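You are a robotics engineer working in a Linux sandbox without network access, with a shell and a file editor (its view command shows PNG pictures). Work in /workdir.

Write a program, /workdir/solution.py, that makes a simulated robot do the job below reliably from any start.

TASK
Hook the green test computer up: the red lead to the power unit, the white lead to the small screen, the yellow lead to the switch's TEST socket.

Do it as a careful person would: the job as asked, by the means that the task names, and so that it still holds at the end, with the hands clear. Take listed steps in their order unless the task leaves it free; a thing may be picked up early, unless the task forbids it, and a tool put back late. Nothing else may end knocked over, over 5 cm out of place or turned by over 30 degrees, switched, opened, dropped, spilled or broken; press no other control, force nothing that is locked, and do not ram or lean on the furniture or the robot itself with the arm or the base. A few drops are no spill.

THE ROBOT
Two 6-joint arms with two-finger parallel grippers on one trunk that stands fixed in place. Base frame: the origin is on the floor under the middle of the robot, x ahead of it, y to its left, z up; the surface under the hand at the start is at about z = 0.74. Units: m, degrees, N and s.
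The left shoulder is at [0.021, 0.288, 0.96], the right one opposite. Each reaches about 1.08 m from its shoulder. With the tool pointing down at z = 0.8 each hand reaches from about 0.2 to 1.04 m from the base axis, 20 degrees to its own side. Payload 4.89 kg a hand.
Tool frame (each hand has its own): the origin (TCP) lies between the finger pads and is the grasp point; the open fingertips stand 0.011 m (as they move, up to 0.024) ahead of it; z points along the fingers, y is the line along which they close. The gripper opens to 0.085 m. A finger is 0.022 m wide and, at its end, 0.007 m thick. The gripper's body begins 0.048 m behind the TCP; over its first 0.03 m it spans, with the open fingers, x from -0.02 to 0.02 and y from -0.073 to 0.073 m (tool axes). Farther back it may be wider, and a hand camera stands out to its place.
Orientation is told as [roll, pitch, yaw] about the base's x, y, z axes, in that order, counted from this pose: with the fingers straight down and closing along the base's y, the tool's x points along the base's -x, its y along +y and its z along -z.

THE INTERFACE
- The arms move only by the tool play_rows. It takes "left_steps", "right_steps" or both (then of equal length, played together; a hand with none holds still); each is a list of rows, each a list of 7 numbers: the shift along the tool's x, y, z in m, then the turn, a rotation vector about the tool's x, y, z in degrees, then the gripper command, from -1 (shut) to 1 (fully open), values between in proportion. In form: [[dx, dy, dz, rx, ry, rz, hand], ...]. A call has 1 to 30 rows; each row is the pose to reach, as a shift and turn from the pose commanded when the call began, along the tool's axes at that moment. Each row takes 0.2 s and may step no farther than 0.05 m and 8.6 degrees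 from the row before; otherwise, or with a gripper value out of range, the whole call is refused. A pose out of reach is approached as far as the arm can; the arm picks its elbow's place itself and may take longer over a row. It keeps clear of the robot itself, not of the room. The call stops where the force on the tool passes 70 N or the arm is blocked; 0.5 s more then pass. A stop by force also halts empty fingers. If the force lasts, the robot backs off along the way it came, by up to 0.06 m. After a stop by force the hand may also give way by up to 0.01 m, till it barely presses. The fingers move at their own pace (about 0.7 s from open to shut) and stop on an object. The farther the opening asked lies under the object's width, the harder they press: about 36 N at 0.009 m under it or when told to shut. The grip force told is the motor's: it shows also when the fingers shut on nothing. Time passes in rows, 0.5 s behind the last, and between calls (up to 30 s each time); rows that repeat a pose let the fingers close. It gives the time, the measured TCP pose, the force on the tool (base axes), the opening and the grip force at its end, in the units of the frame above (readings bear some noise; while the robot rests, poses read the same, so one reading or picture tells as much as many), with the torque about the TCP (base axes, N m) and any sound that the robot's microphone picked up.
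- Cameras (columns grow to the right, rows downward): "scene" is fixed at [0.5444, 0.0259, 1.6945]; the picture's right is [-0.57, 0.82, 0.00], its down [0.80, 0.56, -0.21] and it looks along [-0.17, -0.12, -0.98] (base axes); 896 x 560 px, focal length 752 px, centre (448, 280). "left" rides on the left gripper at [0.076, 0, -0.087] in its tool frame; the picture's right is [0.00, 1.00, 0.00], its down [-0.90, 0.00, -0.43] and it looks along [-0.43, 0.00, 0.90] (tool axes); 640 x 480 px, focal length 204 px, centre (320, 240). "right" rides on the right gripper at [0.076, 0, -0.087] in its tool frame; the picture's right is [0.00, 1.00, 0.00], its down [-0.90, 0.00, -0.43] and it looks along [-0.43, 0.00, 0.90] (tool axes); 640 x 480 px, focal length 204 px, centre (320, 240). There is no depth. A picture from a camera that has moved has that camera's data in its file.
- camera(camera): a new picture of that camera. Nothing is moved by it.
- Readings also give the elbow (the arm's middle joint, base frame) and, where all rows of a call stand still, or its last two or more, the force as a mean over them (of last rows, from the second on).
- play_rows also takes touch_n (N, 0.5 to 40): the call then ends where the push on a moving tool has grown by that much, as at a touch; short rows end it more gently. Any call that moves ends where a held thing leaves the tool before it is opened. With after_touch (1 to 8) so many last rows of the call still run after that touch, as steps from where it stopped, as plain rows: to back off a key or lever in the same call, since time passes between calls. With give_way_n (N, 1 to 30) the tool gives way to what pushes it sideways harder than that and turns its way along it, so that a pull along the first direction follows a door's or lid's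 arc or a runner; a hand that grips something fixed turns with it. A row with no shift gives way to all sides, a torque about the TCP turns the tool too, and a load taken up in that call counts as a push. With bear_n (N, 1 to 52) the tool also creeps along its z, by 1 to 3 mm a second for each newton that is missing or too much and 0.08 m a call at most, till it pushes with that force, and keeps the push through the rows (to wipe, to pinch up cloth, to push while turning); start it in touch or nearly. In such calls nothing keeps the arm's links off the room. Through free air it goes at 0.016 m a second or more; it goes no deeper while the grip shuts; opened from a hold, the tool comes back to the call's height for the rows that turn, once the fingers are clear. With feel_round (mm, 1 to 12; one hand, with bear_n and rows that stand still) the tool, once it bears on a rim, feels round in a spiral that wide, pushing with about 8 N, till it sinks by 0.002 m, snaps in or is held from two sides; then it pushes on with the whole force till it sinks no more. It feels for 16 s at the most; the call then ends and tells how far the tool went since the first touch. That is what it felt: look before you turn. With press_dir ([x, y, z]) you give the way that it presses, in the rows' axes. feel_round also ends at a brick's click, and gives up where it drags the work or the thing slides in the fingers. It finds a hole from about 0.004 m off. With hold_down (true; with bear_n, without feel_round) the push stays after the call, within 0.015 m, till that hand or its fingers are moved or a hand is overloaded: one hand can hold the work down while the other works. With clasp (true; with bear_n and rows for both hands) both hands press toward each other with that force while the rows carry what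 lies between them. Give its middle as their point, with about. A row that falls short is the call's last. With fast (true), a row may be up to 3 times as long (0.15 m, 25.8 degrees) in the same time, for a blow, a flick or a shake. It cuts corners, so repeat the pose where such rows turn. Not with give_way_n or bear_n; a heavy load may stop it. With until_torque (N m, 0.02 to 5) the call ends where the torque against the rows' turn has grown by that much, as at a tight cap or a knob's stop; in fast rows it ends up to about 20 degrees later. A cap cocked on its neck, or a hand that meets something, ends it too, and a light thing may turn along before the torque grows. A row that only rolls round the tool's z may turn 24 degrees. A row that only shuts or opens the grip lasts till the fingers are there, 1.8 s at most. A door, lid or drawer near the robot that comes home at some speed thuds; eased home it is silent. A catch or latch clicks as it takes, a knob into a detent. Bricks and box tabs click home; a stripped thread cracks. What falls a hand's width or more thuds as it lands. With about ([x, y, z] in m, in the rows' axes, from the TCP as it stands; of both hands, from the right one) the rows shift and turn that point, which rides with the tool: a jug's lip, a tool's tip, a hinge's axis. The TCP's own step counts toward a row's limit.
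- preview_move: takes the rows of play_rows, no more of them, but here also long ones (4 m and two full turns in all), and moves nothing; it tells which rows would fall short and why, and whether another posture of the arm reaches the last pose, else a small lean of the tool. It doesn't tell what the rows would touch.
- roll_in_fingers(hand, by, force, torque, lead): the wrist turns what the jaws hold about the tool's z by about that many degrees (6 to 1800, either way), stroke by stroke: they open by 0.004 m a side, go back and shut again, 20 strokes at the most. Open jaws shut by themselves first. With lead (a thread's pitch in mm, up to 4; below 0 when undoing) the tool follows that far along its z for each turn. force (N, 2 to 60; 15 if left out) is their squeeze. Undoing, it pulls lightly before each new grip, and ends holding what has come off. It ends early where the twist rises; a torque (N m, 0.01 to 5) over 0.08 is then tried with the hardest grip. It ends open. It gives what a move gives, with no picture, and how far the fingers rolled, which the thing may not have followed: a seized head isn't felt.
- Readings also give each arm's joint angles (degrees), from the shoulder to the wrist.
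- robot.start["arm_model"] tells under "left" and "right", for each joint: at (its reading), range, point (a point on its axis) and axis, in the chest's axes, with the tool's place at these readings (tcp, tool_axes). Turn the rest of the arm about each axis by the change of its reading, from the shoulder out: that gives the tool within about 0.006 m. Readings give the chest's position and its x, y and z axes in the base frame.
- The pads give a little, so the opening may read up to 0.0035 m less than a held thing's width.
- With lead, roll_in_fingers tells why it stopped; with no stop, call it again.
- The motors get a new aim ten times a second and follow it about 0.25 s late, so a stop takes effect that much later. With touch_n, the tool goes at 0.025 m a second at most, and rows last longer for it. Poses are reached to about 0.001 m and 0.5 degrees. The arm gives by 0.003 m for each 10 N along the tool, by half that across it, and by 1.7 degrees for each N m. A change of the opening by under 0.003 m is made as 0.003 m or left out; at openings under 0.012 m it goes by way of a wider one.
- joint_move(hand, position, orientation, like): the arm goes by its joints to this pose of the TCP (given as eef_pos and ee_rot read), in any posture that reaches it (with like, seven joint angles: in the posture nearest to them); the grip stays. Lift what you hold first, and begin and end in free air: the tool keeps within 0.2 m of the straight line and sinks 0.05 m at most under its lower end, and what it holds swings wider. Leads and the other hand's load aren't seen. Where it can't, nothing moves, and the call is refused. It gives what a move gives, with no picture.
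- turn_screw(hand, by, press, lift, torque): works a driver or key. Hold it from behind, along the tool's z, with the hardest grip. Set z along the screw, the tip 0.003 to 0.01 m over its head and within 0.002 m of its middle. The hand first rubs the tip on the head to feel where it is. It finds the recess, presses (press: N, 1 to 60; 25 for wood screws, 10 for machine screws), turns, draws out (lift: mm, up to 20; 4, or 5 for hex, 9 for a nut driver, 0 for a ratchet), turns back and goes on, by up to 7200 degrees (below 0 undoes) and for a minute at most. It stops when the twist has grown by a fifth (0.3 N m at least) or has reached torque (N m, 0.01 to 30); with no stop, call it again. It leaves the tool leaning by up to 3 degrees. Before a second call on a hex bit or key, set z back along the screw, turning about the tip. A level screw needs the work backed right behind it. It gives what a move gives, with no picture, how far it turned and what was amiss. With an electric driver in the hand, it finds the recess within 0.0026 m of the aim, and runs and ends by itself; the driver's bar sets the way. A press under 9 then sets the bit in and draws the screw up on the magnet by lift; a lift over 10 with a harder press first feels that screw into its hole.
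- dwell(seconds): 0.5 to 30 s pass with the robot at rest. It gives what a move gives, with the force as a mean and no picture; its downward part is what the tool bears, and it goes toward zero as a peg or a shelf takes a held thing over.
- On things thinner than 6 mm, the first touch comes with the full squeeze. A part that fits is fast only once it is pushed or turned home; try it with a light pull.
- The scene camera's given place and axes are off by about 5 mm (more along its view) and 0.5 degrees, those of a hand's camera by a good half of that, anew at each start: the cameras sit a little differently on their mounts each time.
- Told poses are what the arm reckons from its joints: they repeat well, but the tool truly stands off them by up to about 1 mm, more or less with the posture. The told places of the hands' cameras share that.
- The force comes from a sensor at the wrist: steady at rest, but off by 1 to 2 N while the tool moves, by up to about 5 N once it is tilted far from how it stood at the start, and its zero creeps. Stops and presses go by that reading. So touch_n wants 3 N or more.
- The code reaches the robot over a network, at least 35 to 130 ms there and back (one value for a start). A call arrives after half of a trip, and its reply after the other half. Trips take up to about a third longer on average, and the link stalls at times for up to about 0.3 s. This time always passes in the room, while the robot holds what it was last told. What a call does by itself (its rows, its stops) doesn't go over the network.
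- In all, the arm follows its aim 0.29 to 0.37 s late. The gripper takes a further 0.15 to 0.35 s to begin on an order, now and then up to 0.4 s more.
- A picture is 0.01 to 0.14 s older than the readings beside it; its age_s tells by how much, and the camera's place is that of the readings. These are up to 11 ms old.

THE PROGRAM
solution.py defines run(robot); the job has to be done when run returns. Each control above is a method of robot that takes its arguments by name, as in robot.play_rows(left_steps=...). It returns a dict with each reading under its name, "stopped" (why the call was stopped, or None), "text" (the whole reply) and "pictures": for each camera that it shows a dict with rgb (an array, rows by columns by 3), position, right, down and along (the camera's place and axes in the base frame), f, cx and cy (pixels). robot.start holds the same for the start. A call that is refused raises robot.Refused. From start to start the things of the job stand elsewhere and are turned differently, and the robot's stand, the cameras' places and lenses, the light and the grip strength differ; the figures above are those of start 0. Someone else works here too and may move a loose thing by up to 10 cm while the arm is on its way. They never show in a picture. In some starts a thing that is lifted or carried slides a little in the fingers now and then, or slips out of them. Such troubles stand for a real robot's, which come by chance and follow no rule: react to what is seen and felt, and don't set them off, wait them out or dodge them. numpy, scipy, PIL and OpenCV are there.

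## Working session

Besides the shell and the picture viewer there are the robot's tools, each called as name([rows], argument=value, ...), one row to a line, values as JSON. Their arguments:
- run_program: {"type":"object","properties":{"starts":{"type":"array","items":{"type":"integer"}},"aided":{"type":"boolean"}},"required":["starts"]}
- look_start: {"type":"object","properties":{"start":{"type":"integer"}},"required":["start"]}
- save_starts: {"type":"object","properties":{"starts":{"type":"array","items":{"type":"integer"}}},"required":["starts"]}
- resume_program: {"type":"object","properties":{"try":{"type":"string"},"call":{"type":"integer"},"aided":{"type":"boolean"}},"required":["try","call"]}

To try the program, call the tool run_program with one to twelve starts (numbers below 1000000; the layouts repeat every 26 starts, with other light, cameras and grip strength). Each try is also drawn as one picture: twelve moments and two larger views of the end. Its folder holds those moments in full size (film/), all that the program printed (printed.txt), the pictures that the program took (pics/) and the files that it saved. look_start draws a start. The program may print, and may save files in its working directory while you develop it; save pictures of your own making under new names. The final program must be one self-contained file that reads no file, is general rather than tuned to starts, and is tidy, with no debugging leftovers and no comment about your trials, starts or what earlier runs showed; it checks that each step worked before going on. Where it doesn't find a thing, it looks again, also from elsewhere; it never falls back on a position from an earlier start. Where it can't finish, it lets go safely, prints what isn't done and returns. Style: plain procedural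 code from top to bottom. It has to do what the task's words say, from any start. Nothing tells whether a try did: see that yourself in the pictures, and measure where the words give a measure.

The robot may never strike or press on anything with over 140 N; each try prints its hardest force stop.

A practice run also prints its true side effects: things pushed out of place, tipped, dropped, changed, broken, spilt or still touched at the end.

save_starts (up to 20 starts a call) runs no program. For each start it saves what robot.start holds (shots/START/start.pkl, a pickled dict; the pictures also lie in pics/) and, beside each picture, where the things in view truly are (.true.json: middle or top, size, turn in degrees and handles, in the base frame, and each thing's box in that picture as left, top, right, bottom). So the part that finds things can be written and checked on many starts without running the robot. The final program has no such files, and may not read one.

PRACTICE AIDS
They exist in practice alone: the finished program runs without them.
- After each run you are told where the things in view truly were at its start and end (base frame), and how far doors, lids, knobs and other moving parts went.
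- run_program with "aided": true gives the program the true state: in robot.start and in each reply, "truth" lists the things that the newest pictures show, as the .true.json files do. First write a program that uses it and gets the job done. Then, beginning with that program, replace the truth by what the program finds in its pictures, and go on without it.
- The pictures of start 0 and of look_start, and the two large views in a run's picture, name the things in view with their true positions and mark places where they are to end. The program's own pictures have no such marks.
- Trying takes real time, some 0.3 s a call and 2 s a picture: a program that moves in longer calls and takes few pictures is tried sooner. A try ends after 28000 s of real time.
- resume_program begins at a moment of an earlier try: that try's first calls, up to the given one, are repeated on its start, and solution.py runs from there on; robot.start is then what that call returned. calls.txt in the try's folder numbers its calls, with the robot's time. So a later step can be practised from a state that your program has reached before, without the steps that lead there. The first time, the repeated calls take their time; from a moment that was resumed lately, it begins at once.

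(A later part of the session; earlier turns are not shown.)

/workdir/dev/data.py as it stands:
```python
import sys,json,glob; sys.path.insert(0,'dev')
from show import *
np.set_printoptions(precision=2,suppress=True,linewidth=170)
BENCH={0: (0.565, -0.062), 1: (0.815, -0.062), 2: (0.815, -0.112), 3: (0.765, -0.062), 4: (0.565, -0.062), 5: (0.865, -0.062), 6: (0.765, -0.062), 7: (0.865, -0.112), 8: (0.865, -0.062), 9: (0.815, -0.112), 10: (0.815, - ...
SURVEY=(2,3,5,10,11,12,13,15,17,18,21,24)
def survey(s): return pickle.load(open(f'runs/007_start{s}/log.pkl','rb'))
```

```bash
cd /workdir && cat dev/core.py
```

```text
"""Hooks the green test computer up to the power unit, the small screen and the switch.

Unless a name says otherwise, places are in the bench frame: x is zero on the units' front faces
and negative in front of them, y runs to the left from the computer's middle, z is the height
above the table. Lengths are in metres, yaw and pitch in degrees.
"""
import cv2
import numpy as np
from scipy.ndimage import map_coordinates
from scipy.optimize import least_squares
from scipy.spatial.transform import Rotation

# The leads in the order of the job, with their plugs' sizes and their sockets.
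LEADS = {
    'red': dict(width=0.012, height=0.012, tip=0.010, sockets=('POWER', 'power unit')),
    'white': dict(width=0.020, height=0.012, tip=0.009, sockets=('VIDEO', 'screen')),
    'yellow': dict(width=0.014, height=0.013, tip=0.013, sockets=('NETWORK', 'TEST')),
}
SURE = {'red': 0.68, 'white': 0.8, 'yellow': 0.68}      # the least score of a real plug
HALF_BODY = 0.014       # half the length of a plug's body
GRIP_BACK = 0.002       # a plug is gripped this far behind the middle of its body
CABLE = 0.004           # a cable's thickness
# Socket shapes: width, height, the name on the computer and the name on another unit.
SHAPES = {
    'round': (0.0072, 0.0072, 'POWER', 'power unit'),
    'flat': (0.0168, 0.0072, 'VIDEO', 'screen'),
    'square': (0.0146, 0.0108, 'NETWORK', 'switch'),
}

TABLE = 0.74            # rough height of the table in the base frame; each hand feels it
OPEN = 0.085            # the gripper's full opening
TIP_OPEN, TIP_SHUT = 0.011, 0.0244      # fingertips ahead of the TCP
FINGER = 0.0075         # a fingertip's thickness
TRAVEL = 0.090          # TCP height at which fingers and a held plug pass over everything
REST = {'left': (0.5, 0.36, 1.08), 'right': (0.5, -0.4, 1.05)}      # base frame
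SIDE = {'left': 1, 'right': -1}
POINTING_DOWN = np.diag([-1.0, 1.0, -1.0])

# The top view: its corner, its size in pixels of 1 mm, and the height of its plane.
MAP_CORNER, MAP_SIZE, MAP_HEIGHT = np.array([-0.33, -0.47]), (420, 740), 0.012
FACE_PIXEL = 0.00025    # pixel size of the view of the units' faces

read = {}       # the newest readings
aim = {}        # hand -> commanded place and axes (base frame) and opening
mount = {}      # hand -> correction of its camera's pose
table = {}      # hand -> the table's height as that hand feels it
bench = {}      # origin and axes of the bench frame
sockets = {}    # name -> its place, the hand that serves it, and whether it is plugged
heard = []      # all sounds so far
misses = []     # what went wrong where, since a lead was last moved


class CannotFinish(Exception):
    pass


# ---------------------------------------------------------------- frames and motion

def ramp(value, low, high):
    return np.clip((value - low) / (high - low), 0, 1)


def ahead(yaw):
    """The level unit vector of a heading."""
    yaw = np.radians(yaw)
    return np.stack([np.cos(yaw), np.sin(yaw)], -1)


def to_base(place):
    return bench['origin'] + bench['axes'] @ np.asarray(place, float)


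def to_bench(place):
    return bench['axes'].T @ (np.asarray(place, float) - bench['origin'])


def set_bench(x, y, yaw):
    bench['origin'] = np.array([x, y, TABLE])
    bench['axes'] = Rotation.from_euler('z', yaw, degrees=True).as_matrix()


def measured(hand):
    """The tool's place and axes in the base frame."""
    turn = Rotation.from_euler('xyz', read[hand + '_ee_rot'], degrees=True)
    return np.array(read[hand + '_eef_pos'], float), turn.as_matrix() @ POINTING_DOWN


def here(hand):
    return to_bench(measured(hand)[0])


def push_felt(hand):
    """How hard the tool presses toward the units."""
    return -bench['axes'][:, 0] @ read[hand + '_ft_force']


def take(reply):
    read.update(reply)
    heard.extend(line for line in reply['text'].splitlines() if line.startswith('heard'))


def row_to(hand, place, yaw, pitch):
    """The shift and turn from the commanded pose to this one, along the tool's axes."""
    turn = Rotation.from_euler('xyz', [0, pitch, yaw], degrees=True).as_matrix()
    axes = aim[hand]['axes']
    goal_axes = bench['axes'] @ turn @ POINTING_DOWN
    return np.concatenate([axes.T @ (to_base(place) - aim[hand]['place']),
                           Rotation.from_matrix(axes.T @ goal_axes).as_rotvec(degrees=True)])


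def in_reach(robot, hand, place, yaw=0.0, pitch=0.0):
    row = [*row_to(hand, place, yaw, pitch).tolist(), 1.0]
    return 'short' not in robot.preview_move(**{hand + '_steps': [row]})['text']


def play(robot, hand, row, step=0.04, rest=1, touch=None):
    """Plays one straight move and keeps track of the commanded pose. True if it wasn't stopped."""
    count = max(1, np.linalg.norm(row[:3]) / step, np.linalg.norm(row[3:]) / 7)
    count = min(int(np.ceil(count)), 30 - rest)
    grip = float(np.clip(2 * aim[hand]['gap'] / OPEN - 1, -1, 1))
    rows = [[*(row * min(k / count, 1)).tolist(), grip] for k in range(1, count + rest + 1)]
    take(robot.play_rows(**{hand + '_steps': rows}, **({'touch_n': touch} if touch else {})))

    place = aim[hand]['place'] + aim[hand]['axes'] @ row[:3]
    axes = aim[hand]['axes'] @ Rotation.from_rotvec(row[3:], degrees=True).as_matrix()
    real_place, real_axes = measured(hand)
    loaded = np.linalg.norm(read[hand + '_ft_force']) > 2.5
    arrived = not read['stopped'] and (loaded or np.linalg.norm(real_place - place) < 0.003)
    trust = 1.0 if not arrived else 0.0 if loaded else 0.3
    error = Rotation.from_matrix(axes.T @ real_axes).as_rotvec()
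    aim[hand]['place'] = place + trust * (real_place - place)
    aim[hand]['axes'] = axes @ Rotation.from_rotvec(trust * error).as_matrix()
    return arrived


def move(robot, hand, place, yaw=0.0, pitch=0.0, **how):
    return play(robot, hand, row_to(hand, place, yaw, pitch), **how)


def shift(robot, hand, by, **how):
    """Moves the tool by this much without turning it."""
    return play(robot, hand, np.append(aim[hand]['axes'].T @ bench['axes'] @ by, [0, 0, 0]), **how)


def set_gap(robot, hand, gap):
    """Opens or shuts the fingers on the spot and returns their opening."""
    aim[hand]['gap'] = gap
    play(robot, hand, np.zeros(6), rest=3)
    return read[hand + '_finger_gap']


def rise(robot, hand, **how):
    """Goes straight up to the travelling height."""
    climb = TRAVEL - here(hand)[2]
    return climb < 0.003 or shift(robot, hand, [0, 0, climb], step=0.012, **how)


def go_to_rest(robot, hand):
    if np.linalg.norm(measured(hand)[0] - REST[hand]) > 0.01:
        rise(robot, hand)
        aim[hand]['gap'] = OPEN
        place = to_bench(REST[hand])
        if here(hand)[0] > -0.06 and here(hand)[2] < 0.2:
            shift(robot, hand, [-0.06 - here(hand)[0], 0, 0.04])
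        move(robot, hand, place, -np.degrees(np.arcsin(bench['axes'][1, 0])))


def travel(robot, hand, place, yaw=0.0, pitch=0.0):
    """Brings an empty, open hand to a pose above the bench, with the other hand out of its way."""
    go_to_rest(robot, 'left' if hand == 'right' else 'right')
    rise(robot, hand)
    aim[hand]['gap'] = OPEN
    return in_reach(robot, hand, place, yaw, pitch) and move(robot, hand, place, yaw, pitch, rest=3)


# ---------------------------------------------------------------- cameras

def camera_from(picture, origin, axes):
    """A picture with its camera's pose in the frame of this origin and these axes."""
    own = np.stack([picture['right'], picture['down'], picture['along']], 1)
    return dict(rgb=picture['rgb'], eye=axes.T @ (picture['position'] - origin), axes=axes.T @ own,
                f=picture['f'], centre=np.array([picture['cx'], picture['cy']]) - 0.5)


def corrected(camera, by):
    return dict(camera, eye=camera['eye'] + camera['axes'] @ by[:3],
                axes=camera['axes'] @ Rotation.from_rotvec(by[3:]).as_matrix())


def look(robot, hand):
    picture = robot.camera(camera=hand)['pictures'][hand]
    return corrected(camera_from(picture, bench['origin'], bench['axes']), mount[hand])


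def project(camera, points):
    local = (points - camera['eye']) @ camera['axes']
    return camera['centre'] + camera['f'] * local[..., :2] / np.maximum(local[..., 2:], 1e-3)


def resample(camera, points):
    """The colours that the camera sees at a grid of points."""
    pixels = project(camera, points).astype(np.float32)
    return cv2.remap(camera['rgb'], pixels, None, cv2.INTER_CUBIC,
                     borderMode=cv2.BORDER_REPLICATE).astype(np.float32)


def finger_outline(gap):
    """Points on the open pads' outline (tool frame), with the way along it and the way outward."""
    outline = []
    for side in (-1, 1):
        y = side * gap / 2
        outline += [([x, y, TIP_OPEN], [1, 0, 0], [0, 0, 1]) for x in np.linspace(-0.005, 0.005, 7)]
        outline += [([-0.011, y, TIP_OPEN - z], [0, 0, 1], [-1, 0, 0]) for z in np.linspace(0.006, 0.02, 7)]
        outline += [([0.010, y + side * d, TIP_OPEN - 0.0022], [0, 1, 0], [0, 0, 1])
                    for d in np.linspace(0.001, 0.005, 5)]
    return [np.array(part, float) for part in zip(*outline)]


def fit_mount(cameras, gap):
    """The camera correction that lays the pads' outline on the pictures, and the share that fits."""
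    camera = dict(cameras[0], eye=np.mean([c['eye'] for c in cameras], 0),
                  axes=np.mean([c['axes'] for c in cameras], 0))
    light = np.max([cv2.GaussianBlur(c['rgb'].max(2).astype(np.float32), (0, 0), 0.6) for c in cameras], 0)
    points, along, outward = finger_outline(gap)
    pixels = project(camera, points)
    normal = (project(camera, points + 0.001 * along) - pixels)[:, ::-1] * [1, -1]
    normal *= np.sign(np.sum(normal * (project(camera, points + 0.001 * outward) - pixels), 1))[:, None]
    normal /= np.linalg.norm(normal, axis=1)[:, None]

    def light_at(where):
        return map_coordinates(light, [where[..., 1], where[..., 0]], order=1)

    across = np.arange(-0.009, 0.0091, 0.00075)
    shifts = np.stack(np.meshgrid(across, across, 1.5 * across[::2]), -1).reshape(-1, 3)
    pixels = project(camera, points - (shifts @ camera['axes'].T)[:, None])
    contrast = light_at(pixels + 1.2 * normal) - light_at(pixels - 1.2 * normal)
    by = np.append(shifts[np.argmax(contrast.sum(1))], [0, 0, 0])
    steps = np.linspace(-2, 2, 41)
    for _ in range(3):
        pixels = project(corrected(camera, by), points)
        slope = np.gradient(light_at(pixels[:, None] + steps[:, None] * normal[:, None]), axis=1)
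        weight = np.maximum(slope, 0) ** 2 + 1e-9
        edges = pixels + (weight @ steps / weight.sum(1))[:, None] * normal

        def misfit(c):
            return np.sum((project(corrected(camera, c), points) - edges) * normal, 1)

        by = least_squares(lambda c: np.concatenate([2 * np.tanh(misfit(c) / 0.6), c[:3] / 0.003, c[3:] / 0.005]),
                           by, x_scale=0.001).x
    return by, np.mean((abs(misfit(by)) < 0.5) & (slope.max(1) > 0.3))


def calibrate(robot, hand):
    """Finds how the hand's camera sits on its mount, from its own fingers seen against the mat."""
    cameras = []
    for x, y in ((-0.18, 0.06), (-0.16, 0.09), (-0.20, 0.02), (-0.14, 0.12), (-0.22, 0.10)):
        travel(robot, hand, [x, SIDE[hand] * y, 0.13])
        cameras.append(camera_from(robot.camera(camera=hand)['pictures'][hand], *measured(hand)))
        if len(cameras) > 1:
            mount[hand], share = fit_mount(cameras, read[hand + '_finger_gap'])
            if share > 0.85:
                return
    if share < 0.6:
        raise CannotFinish(f'the {hand} camera does not show its fingers clearly')


# ---------------------------------------------------------------- the bench and its sockets

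def green_patches(rgb):
    """The green patches of a picture as masks, the largest first."""
    green = cv2.inRange(cv2.cvtColor(np.clip(rgb, 0, 255).astype(np.uint8), cv2.COLOR_RGB2HSV),
                        (45, 60, 18), (88, 255, 255))
    green = cv2.morphologyEx(opened(green, np.ones((3, 3))), cv2.MORPH_CLOSE, np.ones((5, 5)))
    _, labels, stats, _ = cv2.connectedComponentsWithStats(green)
    areas = stats[1:, cv2.CC_STAT_AREA]
    return [labels == 1 + index for index in np.argsort(-areas) if areas[index] > 100]


def computer_in(pictures):
    """The rough middle (base frame) of the largest green thing that stands within reach, or None."""
    best, best_area = None, 0.003
    for picture in pictures:
        camera = camera_from(picture, np.zeros(3), np.eye(3))
        for patch in green_patches(camera['rgb']):
            rows, columns = np.nonzero(patch)
            ray = camera['axes'] @ [*(([columns.mean(), rows.mean()] - camera['centre']) / camera['f']), 1]
            depth = (TABLE + 0.032 - camera['eye'][2]) / ray[2]
            middle, area = camera['eye'] + depth * ray, len(rows) * (depth / camera['f']) ** 2
            if depth > 0 and best_area < area < 0.05 and 0.4 < middle[0] < 1.1 and abs(middle[1]) < 0.45:
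                best, best_area = middle, area
    return best


def find_computer(robot):
    """Sets the bench frame roughly, once a look from above agrees with an earlier picture."""
    set_bench(0, 0, 0)
    guess = computer_in(robot.start['pictures'].values())
    for x, y in ((0.6, -0.1), (0.8, -0.1), (0.7, -0.3), (0.6, 0.1), (0.5, -0.2)):
        if guess is not None:
            x, y = guess[0] - 0.1, guess[1]
        travel(robot, 'right', [x, y, 0.28])
        middle = computer_in([robot.camera(camera='right')['pictures']['right']])
        if guess is not None and middle is not None and np.linalg.norm(middle - guess) < 0.08:
            set_bench(middle[0] - 0.048, middle[1], 0)
            return
        guess = middle
    raise CannotFinish('the green computer is not to be seen')


def find_front(robot):
    """Lays the bench frame on the line where the computer's front face meets the table."""
    x, y = np.meshgrid(np.arange(-0.1, 0.1, 0.001), np.arange(-0.16, 0.16, 0.001), indexing='ij')
    for back, side in ((0.05, 0.0), (0.08, -0.03), (0.03, 0.03)):
        travel(robot, 'right', [-back, side, 0.15], pitch=-20)
        flat = resample(look(robot, 'right'), np.stack([x, y, np.full_like(x, 0.002)], -1))
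        green = next(iter(green_patches(flat)), np.zeros_like(x))
        columns = np.nonzero(green.any(0))[0]
        if len(columns) < 100:
            continue
        xs, ys = x[np.argmax(green[:, columns], 0), 0], y[0, columns]
        slope = np.median((xs[60:] - xs[:-60]) / (ys[60:] - ys[:-60]))
        on_line = abs(xs - slope * ys - np.median(xs - slope * ys)) < 0.003
        if on_line.sum() > 80:
            slope, offset = np.polyfit(ys[on_line], xs[on_line], 1)
            middle = (ys[on_line].min() + ys[on_line].max()) / 2
            set_bench(*to_base([offset + slope * middle, middle, 0])[:2], -np.degrees(np.arctan(slope)))
            return
    raise CannotFinish("the computer's front face is not to be seen")


def face_points(y, z, half_width, half_height):
< truncated lines 333-764 >
...0.005).mean(1)
    for other in (pose for poses in plugs.values() for pose in poses if pose is not plug):
        apart = other[:2] - spots[:, :2]
        cost += 0.3 * ((abs(apart[:, 1]) < 0.038) & (apart[:, 0] < 0.05) & (apart[:, 0] > -0.11))
    return spots[np.argmin(cost), :2]


# ---------------------------------------------------------------- handling

def feel_table(robot, hand, views):
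    """Touches a bare place of the mat with the fingertips."""
    spots = np.stack(np.meshgrid(np.arange(-0.2, -0.06, 0.01), SIDE[hand] * np.arange(0.02, 0.2, 0.01), [0.0]), -1)
    spots = spots.reshape(-1, 3)
    patches = spread_out(spots, np.arange(-0.026, 0.027, 0.002), np.arange(-0.026, 0.027, 0.002))
    clutter = sum(sample(view, view[colour], patches, 0.005).mean(1) for view in views for colour in (*LEADS, 'patch'))
    tried = []
    for spot in spots[np.argsort(clutter.round(3) + 0.004 * (spots[:, 0] < -0.17), kind='stable')]:
        if len(tried) == 3:
            break
        if any(np.linalg.norm(spot - other) < 0.04 for other in tried) or not travel(robot, hand, [*spot[:2], TRAVEL]):
            continue
        tried.append(spot)
        aim[hand]['gap'] = 0.015
        if move(robot, hand, [*spot[:2], TIP_SHUT + 0.005], step=0.01, touch=6):
            move(robot, hand, [*spot[:2], TIP_SHUT - 0.006], step=0.0006, touch=3)
        play(robot, hand, np.zeros(6), rest=2)
        table[hand] = here(hand)[2] - TIP_SHUT
        rise(robot, hand)
        if abs(table[hand]) < 0.0025:
            return
    raise CannotFinish(f'the {hand} hand did not feel the table')


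def hand_for(robot, place, yaw, wanted):
    """The wanted hand if it reaches down to this place, else the other one if that does."""
    for hand in (wanted, 'left' if wanted == 'right' else 'right'):
        if all(in_reach(robot, hand, [*place[:2], z], yaw) for z in (TRAVEL, TIP_SHUT)):
            return hand
    return None


def close_look(robot, hand, colour, plug):
    """The view from right above a plug and the plug's exact pose, which is None if it isn't there."""
    travel(robot, hand, [min(plug[0], -0.01), plug[1], TRAVEL], np.clip(plug[2], -45, 45))
    view = top_view(look(robot, hand))
    for _, pose in loose_plugs_in(view, colour, plug):
        if np.linalg.norm(pose[:2] - plug[:2]) < 0.025:
            return view, exact_pose(view, colour, pose) if pose[0] < -0.01 else pose
    return view, None


def let_go(robot, hand):
    set_gap(robot, hand, read[hand + '_finger_gap'] + 0.010)
    aim[hand]['held'] = None
    rise(robot, hand, touch=6)


def pinch(robot, hand, grip, yaw, width):
    """Lowers the fingers around something on the mat and shuts them. True if they hold that width."""
    place, aim[hand]['gap'], low = grip
    move(robot, hand, [*place, TRAVEL], yaw, rest=3)
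    z = table[hand] + TIP_SHUT + low
    if not move(robot, hand, [*place, z], yaw, step=0.01, touch=5) and here(hand)[2] > z + 0.0015:
        rise(robot, hand)
        return False
    if abs(set_gap(robot, hand, 0) - width) > 0.0025:
        set_gap(robot, hand, grip[1])
        rise(robot, hand, touch=6)
        return False
    return True


def pull_cable(robot, hand, view, colour, poses, reach, side=None):
    """Grips a cable at the first of these poses with room and draws it on. False if there is no room."""
    for pose in poses:
        grip = None if missed('cable', pose) else room_for_fingers(view, colour, pose, CABLE, [0.0008])
        yaw = (pose[2] + 90) % 180 - 90
        if grip and pose[0] > -0.24 and in_reach(robot, hand, [*grip[0], TRAVEL], yaw):
            print(f'Pulling the {colour} plug clear by its cable.')
            misses.append(('cable', pose))
            if pinch(robot, hand, grip, yaw, CABLE - 0.001):
                start, away = here(hand), -ahead(pose[2])
                back = np.clip(pose[0] + reach * away[0], -0.23, -0.06) - pose[0]
                aside = (side or np.sign(away[1])) * np.sqrt(max(reach ** 2 - back ** 2, 0))
                if shift(robot, hand, [back, aside, 0.003], step=0.006, touch=4):
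                    misses.clear()
                # The fingers leave the way they came, so that no cable they have pushed stays caught on them.
                set_gap(robot, hand, CABLE + 0.010)
                shift(robot, hand, [*(0.2 * (start - here(hand))[:2]), 0.014], step=0.006, touch=4)
                shift(robot, hand, [*(0.5 * (start - here(hand))[:2]), 0.02], step=0.006, touch=4)
                rise(robot, hand, touch=4)
            return True
    return False


def pull_through(robot, hand, colour, expected, by, lane):
    """Draws a plug out from under another lead. False if its cable can't be gripped beyond that lead."""
    view, plug = close_look(robot, hand, colour, expected)
    cable = [] if plug is None else cable_behind(view, colour, plug)
    covered = covered_stretch(view, colour, cable, by)
    return covered > 0 and pull_cable(robot, hand, view, colour, cable[covered + 4:],
                                      min(0.004 * covered + 0.06, 0.11), np.sign(lane - plug[1]))


def pick_up(robot, hand, colour, expected):
    """Grips a plug by its body. Where there is no room for that, it is pulled clear instead."""
    lead = LEADS[colour]
    view, plug = close_look(robot, hand, colour, expected)
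    if plug is None:
        print(f'The {colour} plug is not where it was seen.')
        misses.append(('nothing', expected))
        return False
    middle = np.append(plug[:2] - GRIP_BACK * ahead(plug[2]), plug[2])
    grip = room_for_fingers(view, colour, middle, lead['width'], [0.0008, CABLE + 0.0006])
    if grip is None or missed('body', plug) or not in_reach(robot, hand, [*grip[0], TRAVEL], plug[2]):
        cable = cable_behind(view, colour, plug)[2:]
        if pull_cable(robot, hand, view, colour, cable, max(0.035, plug[0] + 0.06)) or plug[0] > -0.03:
            return False
        grip = grip or (middle[:2], lead['width'] + 0.005, CABLE + 0.0006)
    if not pinch(robot, hand, grip, plug[2], lead['width']):
        print(f'The fingers did not get the {colour} plug.')
        misses.append(('body', plug))
        return False
    misses.clear()
    aim[hand]['held'] = dict(colour=colour, over=here(hand)[2] - table[hand] - lead['height'] / 2)
    look(robot, hand)
    return True


def still_holds(hand):
    return abs(read[hand + '_finger_gap'] - LEADS[aim[hand]['held']['colour']]['width']) < 0.0025


def carry(robot, hand, place):
    """Carries the held plug over everything to a place, pointing at the units."""
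    return (rise(robot, hand, touch=8) and move(robot, hand, [*place[:2], TRAVEL], step=0.01, touch=8)
            and move(robot, hand, place, step=0.01, touch=6) and still_holds(hand))


def put_down(robot, hand, spot=None):
    """Lays the held plug on the mat: at this spot, or else right below and a little away from the units."""
    held = aim[hand]['held']
    if still_holds(hand):
        z = table[hand] + held['over'] + LEADS[held['colour']]['height'] / 2
        if spot is None:
            shift(robot, hand, [min(0, -0.06 - here(hand)[0]), 0, 0], step=0.01, touch=6)
        else:
            carry(robot, hand, [*spot, z + 0.015])
        if not shift(robot, hand, [0, 0, z - here(hand)[2]], step=0.005, touch=4) and still_holds(hand):
            # A plug that has tipped in the fingers meets the mat early; pressed down in a light grip it comes level.
            set_gap(robot, hand, read[hand + '_finger_gap'] - 0.002)
            shift(robot, hand, [0, 0, z - here(hand)[2]], step=0.002, touch=25)
    let_go(robot, hand)


def holds_fast(robot, hand):
    """Tries a plug in its socket with a light pull, and then takes the strain off."""
    start = here(hand)
    move(robot, hand, start - [0.001, 0, 0], step=0.003, rest=2)
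    while push_felt(hand) > -2 and here(hand)[0] > start[0] - 0.0015 and aim[hand]['place'][0] > to_base(start)[0] - 0.004:
        shift(robot, hand, [-0.0004, 0, 0], rest=2)
    fast = push_felt(hand) <= -2 and here(hand)[0] > start[0] - 0.0015 and still_holds(hand)
    move(robot, hand, here(hand), step=0.002)
    return fast


def push_home(robot, hand, name):
    """Pushes the held plug into a socket, trying a little aside where it meets the rim. True if it holds."""
    held = aim[hand]['held']
    tip = LEADS[held['colour']]['tip']
    at_mouth = sockets[name]['place'] + [-GRIP_BACK - HALF_BODY - tip, 0, held['over']]
    if not carry(robot, hand, at_mouth - [0.007, 0, 0]):
        return False
    look(robot, hand)
    for left, up in ((0, 0), (0, 1), (0, -1), (1, 0), (-1, 0), (0, 2)):
        front = at_mouth + [-0.003, 0.0018 * left, 0.0018 * up]
        for _ in range(3):
            move(robot, hand, front, step=0.003, rest=2)
            if np.linalg.norm((here(hand) - front)[1:]) < 0.0005:
                break
        sounds = len(heard)
        for _ in range(16):
            shift(robot, hand, [0.002, 0, 0], step=0.001)
            depth, force = here(hand)[0] - at_mouth[0], push_felt(hand)
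            snapped = any('snap' in sound for sound in heard[sounds:])
            if snapped or force > (28 if depth > 0.003 else 14) or not still_holds(hand):
                break
        if (snapped or depth > tip - 0.0015) and holds_fast(robot, hand):
            return True
        move(robot, hand, front, step=0.002)
        if depth > 0.004 or not still_holds(hand):
            break
    return False


# ---------------------------------------------------------------- the job

def socket_of(colour, plugs, plug):
    """The socket that a loose plug is meant for: the left plug goes to the left socket."""
    names = sorted((name for name in LEADS[colour]['sockets'] if not sockets[name]['plugged']),
                   key=lambda name: sockets[name]['place'][1])
    if len(plugs[colour]) == len(names):
        return names[[pose is plug for pose in plugs[colour]].index(True)]
    return min(names, key=lambda name: abs(sockets[name]['place'][1] - plug[1]))


def first_to_move(colour, plugs):
    """The plug that moves away from its twin, so that its cable doesn't come to hang over that."""
    targets = [sockets[name]['place'][1] for name in LEADS[colour]['sockets']]
    return plugs[colour][0 if np.mean([pose[1] for pose in plugs[colour]]) > np.mean(targets) else -1]


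def lane_of(colour, plugs, plug):
    return sockets[socket_of(colour, plugs, plug)]['place'][1]


def plug_in_the_way(views, plugs):
    """A plug of a later lead that lies where an earlier one will hang, or its twin if that must make room."""
    for colour in reversed(list(plugs)[1:]):
        for plug in plugs[colour]:
            lane = lane_of(colour, plugs, plug)
            if leeway(colour, plug) < 0:
                by = pinned_by(views, colour, plug, lane)
                if by is None or is_home(by):
                    twin = first_to_move(colour, plugs)
                    return colour, twin if (twin[1] - lane) * np.sign(twin[1] - plug[1]) < 0.05 else plug
    return None


def handle(robot, views, plugs, colour, plug, plug_in, may_knot):
    """Takes one step with a plug: frees it, lays it near its socket, or plugs it in."""
    name, lane = socket_of(colour, plugs, plug), lane_of(colour, plugs, plug)
    hand = hand_for(robot, plug, np.clip(plug[2], -45, 45), sockets[name]['hand'])
    if hand is None:
        raise CannotFinish(f'the {colour} plug lies out of reach')
    if hand not in table:
        feel_table(robot, hand, views)
    by = None if may_knot else pinned_by(views, colour, plug, lane)
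    if by and pull_through(robot, hand, colour, plug, by, lane) or not pick_up(robot, hand, colour, plug):
        return
    if not plug_in or hand != sockets[name]['hand']:
        print(f'Laying the {colour} plug aside.')
        put_down(robot, hand, free_spot(views, plugs, colour, plug, lane))
    elif push_home(robot, hand, name):
        let_go(robot, hand)
        sockets[name]['plugged'] = True
        print(f'The {colour} plug is home: {name}.')
    else:
        print(f'The {colour} plug did not go home: {name}.')
        put_down(robot, hand)


def connect(robot, colour):
    names = LEADS[colour]['sockets']
    clearings = steps = 0
    while not is_home(colour):
        steps += 1
        if steps > 12:
            raise CannotFinish(f'the {colour} lead would not go in')
        plugged = sum(sockets[name]['plugged'] for name in names)
        later = [c for c in LEADS if colour in leads_before(c) and not is_home(c) and clearings < 7 and not plugged]
        views, plugs = overview(robot, [colour] + later)
        in_the_way = plug_in_the_way(views, plugs)
        if in_the_way:
            clearings, steps = clearings + 1, 0
            handle(robot, views, plugs, *in_the_way, plug_in=False, may_knot=clearings > 5)
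        elif plugs[colour]:
            handle(robot, views, plugs, colour, first_to_move(colour, plugs), plug_in=True, may_knot=steps > 5)
        else:
            print(f'The {colour} plug is not to be seen.')
            misses.clear()
            steps += 3
        if sum(sockets[name]['plugged'] for name in names) > plugged:
            steps = 0


def check_sockets(robot):
    """Looks at each socket that has been plugged; one that shows its empty mouth has lost its plug."""
    for name, socket in sorted(sockets.items(), key=lambda pair: pair[1]['place'][1]):
        if socket['plugged'] and travel(robot, socket['hand'], [0.012, socket['place'][1], TRAVEL + 0.01], pitch=-25):
            if any(np.linalg.norm(point - socket['place']) < 0.004 for _, point in sockets_in(look(robot, socket['hand']))):
                print(f'The plug has come out again: {name}.')
                socket['plugged'] = False
    heard.clear()


def hook_up(robot):
    for _ in range(8):
        colour = next((colour for colour in LEADS if not is_home(colour)), None)
        if colour is None:
            return
        connect(robot, colour)
        if all(map(is_home, LEADS)) or any('pop' in sound for sound in heard):
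            check_sockets(robot)


def run(robot):
    for store in (read, aim, mount, table, bench, sockets, heard, misses):
        store.clear()
    take(robot.start)
    for hand in SIDE:
        place, axes = measured(hand)
        aim[hand] = dict(place=place, axes=axes, gap=OPEN, held=None)
    try:
        find_computer(robot)
        for hand in ('left', 'right'):
            calibrate(robot, hand)
        find_front(robot)
        find_sockets(robot)
        hook_up(robot)
    except (CannotFinish, robot.Refused) as trouble:
        print('Cannot finish:', trouble)
    for hand in SIDE:
        if aim[hand]['held']:
            put_down(robot, hand)
        go_to_rest(robot, hand)
    for colour, lead in LEADS.items():
        for name in lead['sockets']:
            if not sockets.get(name, {}).get('plugged'):
                print(f'Not done: the {colour} lead is not in the socket {name}.')
```

```bash
cd /workdir && python3 dev/rep.py 12 2>&1 | head -150; cat dev/wrap.py; ls dev
```

```text
26 (L0) t=514 pics 63 table {'r': -0.4, 'l': -0.1} z {'r': 35.8, 'l': 35.7}
    Laying the yellow aside; [#78 STOP connect/handle/put_down/shift: stopped in row 4 (right hand): the force]; Laying the yellow aside; Laying the white aside; [#124 STOP connect/handle/put_down/shift: stopped in row 4 (right hand): the force]; red> power unit; red> POWER; white> screen; white> VIDEO; yellow> NETWORK; yellow> TEST
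27 (L1) t=588 pics 71 table {'r': -0.1, 'l': 0.2} z {'r': 35.1, 'l': 35.7}
    Laying the yellow aside; [#94 STOP connect/handle/pick_up/pinch/move: stopped in row 8 (right hand): the force]; fingers did not get the yellow; Pulling the yellow clear; Laying the yellow aside; red> POWER; red> power unit; [#226 STOP connect/handle/pick_up/pinch/move: stopped in row 8 (right hand): the force]; fingers did not get the white; Pulling the white clear; white> VIDEO; white> screen; yellow> NETWORK; yellow> TEST
28 (L2) t=437 pics 54 table {'r': 0.1, 'l': -0.6} z {'r': 36.5, 'l': 34.9}
    Laying the white aside; red> power unit; red> POWER; white> screen; white> VIDEO; yellow> NETWORK; yellow> TEST
30 (L4) t=522 pics 61 table {'r': 0.2, 'l': -0.2} z {'r': 35.8, 'l': 35.5}
    Laying the white aside; red> power unit; Pulling the red clear; [#139 STOP connect/handle/pick_up/pull_cable/pinch/move: stopped in row 8 (right hand): the force]; Pulling the red clear; red> POWER; white> screen; white> VIDEO; yellow> NETWORK; yellow> TEST
31 (L5) t=486 pics 60 table {'r': 0.2, 'l': -0.3} z {'r': 35.9, 'l': 35.1}
    Laying the yellow aside; red> power unit; red> POWER; white did not go home: screen; [#188 STOP connect/handle/put_down/shift: stopped in row 7 (right hand): the force]; white> screen; white> VIDEO; yellow> TEST; yellow> NETWORK
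35 (L9) t=419 pics 53 table {'r': -0.7, 'l': -0.3} z {'r': 34.6, 'l': 34.8}
    red> POWER; red> power unit; white> VIDEO; white> screen; Pulling the yellow clear; yellow> NETWORK; yellow> TEST
36 (L10) t=458 pics 57 table {'l': -0.1, 'r': -0.2} z {'r': 35.4, 'l': 36.0}
    red> power unit; red> POWER; white> screen; Pulling the white clear; white> VIDEO; Pulling the yellow clear; yellow> NETWORK; yellow> TEST
41 (L15) t=550 pics 61 table {'l': -0.5, 'r': -0.2} z {'r': 35.8, 'l': 35.4}
    red> power unit; red> POWER; Laying the yellow aside; Laying the yellow aside; white> screen; Pulling the white clear; white> VIDEO; yellow> TEST; yellow> NETWORK
42 (L16) t=340 pics 51 table {'r': 0.1} z {'r': 35.7, 'l': 35.0}
    [#72 STOP connect/handle/pick_up/pinch/move: stopped in row 8 (right hand): the force]; fingers did not get the red; Pulling the red clear; [#107 STOP connect/handle/pick_up/pinch/move: stopped in row 8 (right hand): the force]; fingers did not get the red; Pulling the red clear; [#142 STOP connect/handle/pick_up/pinch/move: stopped in row 8 (right hand): the force]; fingers did not get the red; Pulling the red clear; [#177 STOP connect/handle/pick_up/pinch/move: stopped in row 8 (right hand): the force]; fingers did not get the red; Pulling the red clear; [#212 STOP connect/handle/pick_up/pinch/move: stopped in row 8 (right hand): the force]; fingers did not get the red; Pulling the red clear; [#247 STOP connect/handle/pick_up/pinch/move: stopped in row 8 (right hand): the force]; fingers did not get the red; Pulling the red clear; [#262 STOP connect/handle/pick_up/pull_cable/pinch/move: stopped in row 7 (right hand): the force]; Cannot finish: the red lead would not go in; Not done: the red lead is not in the socket POWER; Not done: the red lead is not in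 the socket power unit; Not done: the white lead is not in the socket VIDEO; Not done: the white lead is not in the socket screen; Not done: the yellow lead is not in the socket NETWORK; Not done: the yellow lead is not in the socket TEST
43 (L17) t=634 pics 82 table {'r': -0.3, 'l': -0.1} z {'r': 35.3, 'l': 35.6}
    Laying the yellow aside; [#81 STOP connect/handle/put_down/shift: stopped in row 5 (right hand): the force]; Pulling the yellow clear; Pulling the yellow clear; Laying the yellow aside; [#154 STOP connect/handle/put_down/shift: stopped in row 5 (right hand): the force]; red> power unit; red> POWER; Pulling the white clear; white> VIDEO; Pulling the white clear; Pulling the white clear; white> screen; yellow> TEST; yellow> NETWORK
46 (L20) t=487 pics 58 table {'r': -0.5, 'l': -0.3} z {'r': 35.9, 'l': 35.5}
    Laying the yellow aside; [#78 STOP connect/handle/put_down/shift: stopped in row 5 (right hand): the force]; red> power unit; red> POWER; white> screen; Pulling the white clear; white> VIDEO; yellow> TEST; yellow> NETWORK
50 (L24) t=486 pics 62 table {'r': -0.2, 'l': 0.2} z {'r': 35.7, 'l': 35.8}
    Laying the yellow aside; Laying the yellow aside; [#100 STOP connect/handle/put_down/shift: stopped in row 5 (right hand): the force]; red> power unit; red> POWER; white> screen; Pulling the white clear; white> VIDEO; yellow> TEST; yellow> NETWORK


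# ======== development wrapper
import pickle as _pickle, sys as _sys, traceback as _tb, builtins as _b
_run = run
_LOG = []
def print(*a):
    _LOG.append(dict(kind='print', text=' '.join(map(str, a)), time=read.get('time')))
class _Proxy:
    def __init__(s, robot): s.r = robot; s.start = robot.start; s.Refused = robot.Refused; s.n = 0
    def __getattr__(s, name):
        def call(**k):
            rep = getattr(s.r, name)(**k); s.n += 1
            f = _sys._getframe(1); st = []
            while f and f.f_code.co_name != 'run': st.append(f.f_code.co_name); f = f.f_back
            e = dict(kind=name, n=s.n, stack=st[::-1], args={a: (v if not a.endswith('steps') else (len(v), v[-1])) for a, v in k.items()},
                     rep={a: v for a, v in rep.items() if a not in ('pictures', 'truth')}, bench=dict(bench))
            if name == 'camera':
                e['pic'] = {a: v for a, v in rep['pictures'][k['camera']].items() if a != 'rgb'}
                e['truth'] = [t for t in rep.get('truth') or [] if 'plug' in t['name'] or 'lead' in t['name']]
                e['read'] = {a: v for a, v in read.items() if a not in ('pictures', 'truth', 'arm_model')}
                e['state'] = _pickle.loads(_pickle.dumps(dict(mount=mount, table=table, sockets=sockets)))
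            _LOG.append(e)
            return rep
        return call
def run(robot):
    try:
        _run(_Proxy(robot))
    except Exception:
        print('CRASH', _tb.format_exc()[-700:])
    _pickle.dump(dict(log=_LOG, mount=mount, table=table, sockets=sockets, bench=bench), open('log.pkl', 'wb'))
    _b.print(sum(s['plugged'] for s in sockets.values()), 'plugged;', [e['text'] for e in _LOG if e['kind'] == 'print' and e['text'].startswith(('CRASH', 'Cannot'))])
ba.py
ba1.py
base.py
build.sh
cal.py
calls.py
core.py
core_v1.py
core_v2.py
data.py
e1.py
e2.py
e3.py
e4.py
ed.py
ev.py
evs.py
lead.py
lead2.py
pulls.py
rep.py
replay.py
show.py
slides.py
sock.py
sol_last.py
story.py
t.py
t2.py
wrap.py
```

```bash
cd /workdir && sed -n 330,560p dev/core.py
```

```text
def face_points(y, z, half_width, half_height):
    """A grid on the plane of the units' faces, as somebody in front of them sees it."""
    right, down = np.meshgrid(np.arange(-half_width, half_width, FACE_PIXEL),
                              np.arange(-half_height, half_height, FACE_PIXEL))
    return np.stack([np.zeros_like(right), y - right, z - down], -1)


def socket_shape(shape, grow):
    width, height = SHAPES[shape][:2]
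    a, b = np.meshgrid(np.arange(-56, 57) * FACE_PIXEL, np.arange(-44, 45) * FACE_PIXEL)
    out = np.hypot(a, b) - width / 2 if shape == 'round' else np.maximum(abs(a) - width / 2, abs(b) - height / 2)
    return np.clip((grow - out) / FACE_PIXEL + 0.5, 0, 1).astype(np.float32)


def sockets_in(camera):
    """The sockets in a picture, as names and points: symmetric patches on an evenly coloured face."""
    points = face_points(camera['eye'][1], 0.034, 0.125, 0.026)
    face = resample(camera, points)
    scores, colours = [], []
    for shape in SHAPES:
        inside, ring = socket_shape(shape, -0.0006), socket_shape(shape, 0.0036) - socket_shape(shape, 0.0012)
        inside, ring = inside / inside.sum(), ring / ring.sum()
        colour = cv2.filter2D(face, -1, ring)
        spread = np.sqrt(np.maximum(cv2.filter2D(face * face, -1, ring) - colour ** 2, 0).sum(2))
        scores.append(np.linalg.norm(cv2.filter2D(face, -1, inside) - colour, axis=2)
                      / (spread + 3 + 0.04 * np.linalg.norm(colour, axis=2)))
        colours.append(colour)
    best = np.pad(np.max(scores, 0)[48:-48, 56:-56], ((48, 48), (56, 56)))
    face = cv2.GaussianBlur(face, (0, 0), 1.5)
    found = []
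    while best.max() > 1.5:
        row, column = np.unravel_index(np.argmax(best), best.shape)
        best[:, max(0, column - 80):column + 80] = 0
        index = np.argmax([score[row, column] for score in scores])
        width, height, on_computer, on_other = list(SHAPES.values())[index]
        a, b = int(width / 2 / FACE_PIXEL) + 8, int(height / 2 / FACE_PIXEL) + 8
        patch = face[row - b - 12:row + b + 13, column - a - 12:column + a + 13]
        symmetry = cv2.matchTemplate(patch, patch[12:-12, 12:-12][::-1, ::-1].copy(), cv2.TM_CCOEFF_NORMED)
        if symmetry.max() > 0.78:
            i, j = np.unravel_index(np.argmax(symmetry), symmetry.shape)
            red, green, blue = colours[index][row, column]
            name = on_computer if green > 1.35 * red and green > blue else on_other
            found.append((name, points[row, column] - np.array([0, j - 12, i - 12]) * FACE_PIXEL / 2))
    return found


def reads_as(camera, point, word):
    """How well the light lettering under a socket matches a word."""
    label = resample(camera, face_points(point[1], point[2] - 0.019, 0.025, 0.009)).min(2)
    ink = label > (np.percentile(label, 30) + np.percentile(label, 97)) / 2
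    left, top, width, height = cv2.boundingRect(opened(ink.astype(np.uint8), np.ones((3, 3))))
    if min(width, height) < 10:
        return -1.0
    drawn = cv2.putText(np.zeros((80, 260), np.uint8), word, (10, 60), cv2.FONT_HERSHEY_SIMPLEX, 2, 255, 7)
    x, y, w, h = cv2.boundingRect(drawn)
    drawn, label = (cv2.GaussianBlur(cv2.resize(image, (96, 24), interpolation=cv2.INTER_AREA), (0, 0), 2)
                    for image in (drawn[y:y + h, x:x + w].astype(np.float32), label[top:top + height, left:left + width]))
    return np.corrcoef(drawn.ravel(), label.ravel())[0, 1]


def locate_sockets(sightings):
    """Triangulates the sockets that one hand saw twice or more; they share one plane and one height."""
    groups = []
    for name, point, camera in sightings:
        group = next((g for g in groups if g[0][0] == name and abs(g[0][1][1] - point[1]) < 0.012), None)
        if group is None:
            groups.append([(name, point, camera)])
        else:
            group.append((name, point, camera))
    groups = [group for group in groups if len(group) > 1]
    if not groups:
        return {}
    height = np.median([point[2] for group in groups for _, point, _ in group])
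    groups = [group for group in groups if abs(np.mean([point[2] for _, point, _ in group]) - height) < 0.005]

    def places(v):
        return [np.array([v[0] + v[1] * y, y, v[2]]) for y in v[3:]]

    def misfit(v):
        return np.concatenate([[v[1] / 0.01]] + [
            (project(camera, place) - project(camera, point)) / 0.3
            for place, group in zip(places(v), groups) for _, point, camera in group])

    fit = least_squares(misfit, [0, 0, height] + [group[0][1][1] for group in groups], loss='soft_l1', x_scale=0.001)
    located, best_reading = {}, 0.5
    for place, group in sorted(zip(places(fit.x), groups), key=lambda pair: len(pair[1])):
        if group[0][0] != 'switch':
            located[group[0][0]] = place
            continue
        test, home = (max(reads_as(camera, point, word) for _, point, camera in group) for word in ('TEST', 'HOME'))
        if test > max(home + 0.1, best_reading):
            located['TEST'], best_reading = place, test
    return located


def find_sockets(robot):
    """Looks along the faces; a socket is served by the nearer of the hands that saw it."""
    wanted = [name for lead in LEADS.values() for name in lead['sockets']]
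    sightings = {'right': [], 'left': []}
    for stations, x, pitch in ((np.arange(-0.34, 0.22, 0.09), 0.012, -25), (np.arange(-0.385, 0.26, 0.09), 0.0, -33)):
        for hand in sightings:
            for y in stations:
                if SIDE[hand] * to_base([0, y, 0])[1] > -0.07 and travel(robot, hand, [x, y, TRAVEL], pitch=pitch):
                    camera = look(robot, hand)
                    sightings[hand] += [(name, point, camera) for name, point in sockets_in(camera)]
            for name, place in locate_sockets(sightings[hand]).items():
                if name not in sockets or SIDE[hand] * to_base(place)[1] > 0:
                    sockets[name] = dict(place=place, hand=hand, plugged=False)
        if all(name in sockets for name in wanted):
            break
    else:
        raise CannotFinish('not found: the socket ' + ', '.join(name for name in wanted if name not in sockets))

    places = {name: to_base(socket['place']) for name, socket in sockets.items()}
    xs, ys, _ = np.transpose(list(places.values()))
    slope, offset = np.polyfit(ys, xs, 1)
    set_bench(offset + slope * bench['origin'][1], bench['origin'][1], -np.degrees(np.arctan(slope)))
    for name, place in places.items():
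        sockets[name]['place'] = to_bench(place)


# ---------------------------------------------------------------- the leads

def disc(size):
    return cv2.getStructuringElement(cv2.MORPH_ELLIPSE, (size, size))


def opened(image, shape):
    """The image without the light features that this shape doesn't fit into."""
    return cv2.morphologyEx(image, cv2.MORPH_OPEN, shape)


def top_view(camera):
    """A picture laid flat on the table, with a soft mask for each lead."""
    x, y = MAP_CORNER[:, None, None] + np.indices(MAP_SIZE) / 1000
    points = np.stack([x, y, np.full_like(x, MAP_HEIGHT)], -1)
    column, row = np.moveaxis(project(camera, points) - camera['centre'], -1, 0)
    seen = (abs(column) < 318) & (row > -238) & ((row < 22) | (abs(column) < 58) & (row < 115))    # not the fingers
    image = cv2.GaussianBlur(resample(camera, points), (0, 0), 0.7)
    on_mat = seen & (x < -0.02) & (x > -0.21) & (abs(y + 0.08) < 0.28)
    mat = np.median(image[on_mat if on_mat.sum() > 2000 else seen], 0)
    r, g, b = np.moveaxis(np.maximum(image, 0) / np.maximum(mat, 1) + 0.03, -1, 0)
    red = ramp((r - np.maximum(g, b)) / r, 0.2, 0.42) * ramp(r, 0.15, 0.3) * ramp(g / r, 0.68, 0.56)
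    yellow = ramp(b / g, 0.75, 0.55) * ramp(g / r, 0.5, 0.62) * ramp(g / r, 1.15, 1.0) * ramp(r, 0.25, 0.45)
    # White is what is lighter than the ground around it: a thin line for the cable, a patch for a plug.
    pale = ramp(b / r, 0.55, 0.7) * ramp(g / r, 0.7, 0.8) * (x < -0.002)
    plain = r * np.clip(1 - 0.5 * (red + yellow), 0.5, 1)
    filled = cv2.morphologyEx(cv2.medianBlur(plain, 5), cv2.MORPH_CLOSE, np.ones((9, 9)))
    ground = np.max([opened(filled, shape) for shape in (disc(35), np.ones((15, 71)), np.ones((71, 15)))], 0)
    near_ground = np.maximum(opened(plain, disc(11)), opened(filled, disc(15)))
    layers = dict(red=red, yellow=yellow, white=pale * ramp(opened(plain, disc(3)) / near_ground, 1.04, 1.14),
                  patch=pale * ramp(plain / ground, 1.06, 1.24), seen=1)
    view = {name: (layer * seen).astype(np.float32) for name, layer in layers.items()}
    return dict(view, light=np.log(r), eye=camera['eye'])


def sample(view, layer, xy, z):
    """A layer of the top view where it shows points at the height z."""
    eye = view['eye']
    flat = eye[:2] + (xy - eye[:2]) * np.asarray((eye[2] - MAP_HEIGHT) / (eye[2] - z))[..., None]
    return map_coordinates(layer, np.moveaxis((flat - MAP_CORNER) * 1000, -1, 0), order=1)


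def spread_out(poses, along, across):
    """A grid of points around each pose (x, y, yaw): so far along it and so far to its left."""
    a, b = (part.ravel()[:, None] for part in np.meshgrid(along, across))
    poses = np.asarray(poses)[..., None, :]
    return poses[..., :2] + a * ahead(poses[..., 2]) + b * ahead(poses[..., 2] + 90)


def colour_score(view, colour, poses):
    """How much the mask at each pose looks like a plug's body with a cable behind it."""
    half, height, tip = LEADS[colour]['width'] / 2, LEADS[colour]['height'], LEADS[colour]['tip']

    def cover(along, across, heights):
        points = spread_out(poses, along, across)
        return [sample(view, view[colour], points, z) for z in heights]

    def outside(along, across):
        return np.minimum(*cover(along, across, (0.002, height - 0.001))).mean(1)

    length = np.linspace(-0.0125, 0.0125, 6)
    body = cover(length, [0.0015 - half, 0, half - 0.0015], [height - 0.001, 0.003])
    stub = cover(np.linspace(-0.019, -0.034, 6), [0.0], [0.006])
    return (np.mean(body, (0, 2)) + 0.5 * (np.mean(stub, (0, 2)) - 1)
            - 0.7 * outside(length, [-half - 0.0035, -half - 0.0015, half + 0.0015, half + 0.0035])
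            - 0.5 * outside([-0.018, -0.021, -0.024], [-0.0075, 0.0075])
            - 0.3 * outside([0.016, 0.018], [-half, half])
            - 0.3 * outside([0.018 + tip, 0.022 + tip, 0.026 + tip], [0.0]))


def white_score(view, poses):
    """How much the picture at each pose looks like a light oblong with a light cable behind it."""
    coloured = view['red'] + view['yellow']

    def light(along, across, z=0.012):
        return sample(view, view['light'], spread_out(poses, along, across), z)

    def colour(along, across):
        return sample(view, coloured, spread_out(poses, along, across), 0.012).mean(1)

    def lighter(inside, outside):
        return ramp(inside - outside, 0.0, 0.12).mean(1)

    length, shoulders, stub = np.linspace(-0.011, 0.011, 6), [-0.007, 0.007], [-0.020, -0.023, -0.026, -0.029]
    left, right = (lighter(light(length, [0.008 * side]), light(length, [0.012 * side])) for side in (1, -1))
    rear = lighter(light([-0.012], shoulders), light([-0.016], shoulders))
    front = lighter(light([0.012], shoulders), np.min([light([d], shoulders) for d in (0.016, 0.021, 0.027)], 0))
    cable = lighter(light(stub, [0.0], 0.007), np.maximum(light(stub, [-0.0055], 0.007), light(stub, [0.0055], 0.007)))
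    uneven = np.abs(np.diff(light(length, [-0.006, 0.0, 0.006]).reshape(-1, 3, 6), axis=1)).mean((1, 2))
    return (0.3 * (left + right + cable) + 0.2 * (rear + front) - 0.3 - uneven - colour(length, [-0.006, 0.0, 0.006])
            - 0.2 * (colour(length, [-0.013, 0.013]) + colour(stub, [-0.006, 0.006])))


def plug_score(view, colour, poses):
    return white_score(view, poses) if colour == 'white' else colour_score(view, colour, poses)


def edge_score(view, colour, poses):
    """How sharply the picture changes across the outline of a plug's top at each pose."""
    half, top = LEADS[colour]['width'] / 2, LEADS[colour]['height'] - 0.0005
    layer = view['light' if colour == 'white' else colour]
    length = np.linspace(-0.011, 0.011, 8)
    shoulders = [0.001 - half, 0.002 - half, half - 0.002, half - 0.001]
    front = shoulders if colour == 'white' else np.linspace(0.002 - half, half - 0.002, 4)

    def level(inset):
        parts = [spread_out(poses, length, [inset - half, half - inset]), spread_out(poses, [HALF_BODY - inset], front)]
        if colour == 'white':
            parts.append(spread_out(poses, [inset - HALF_BODY], shoulders))
```

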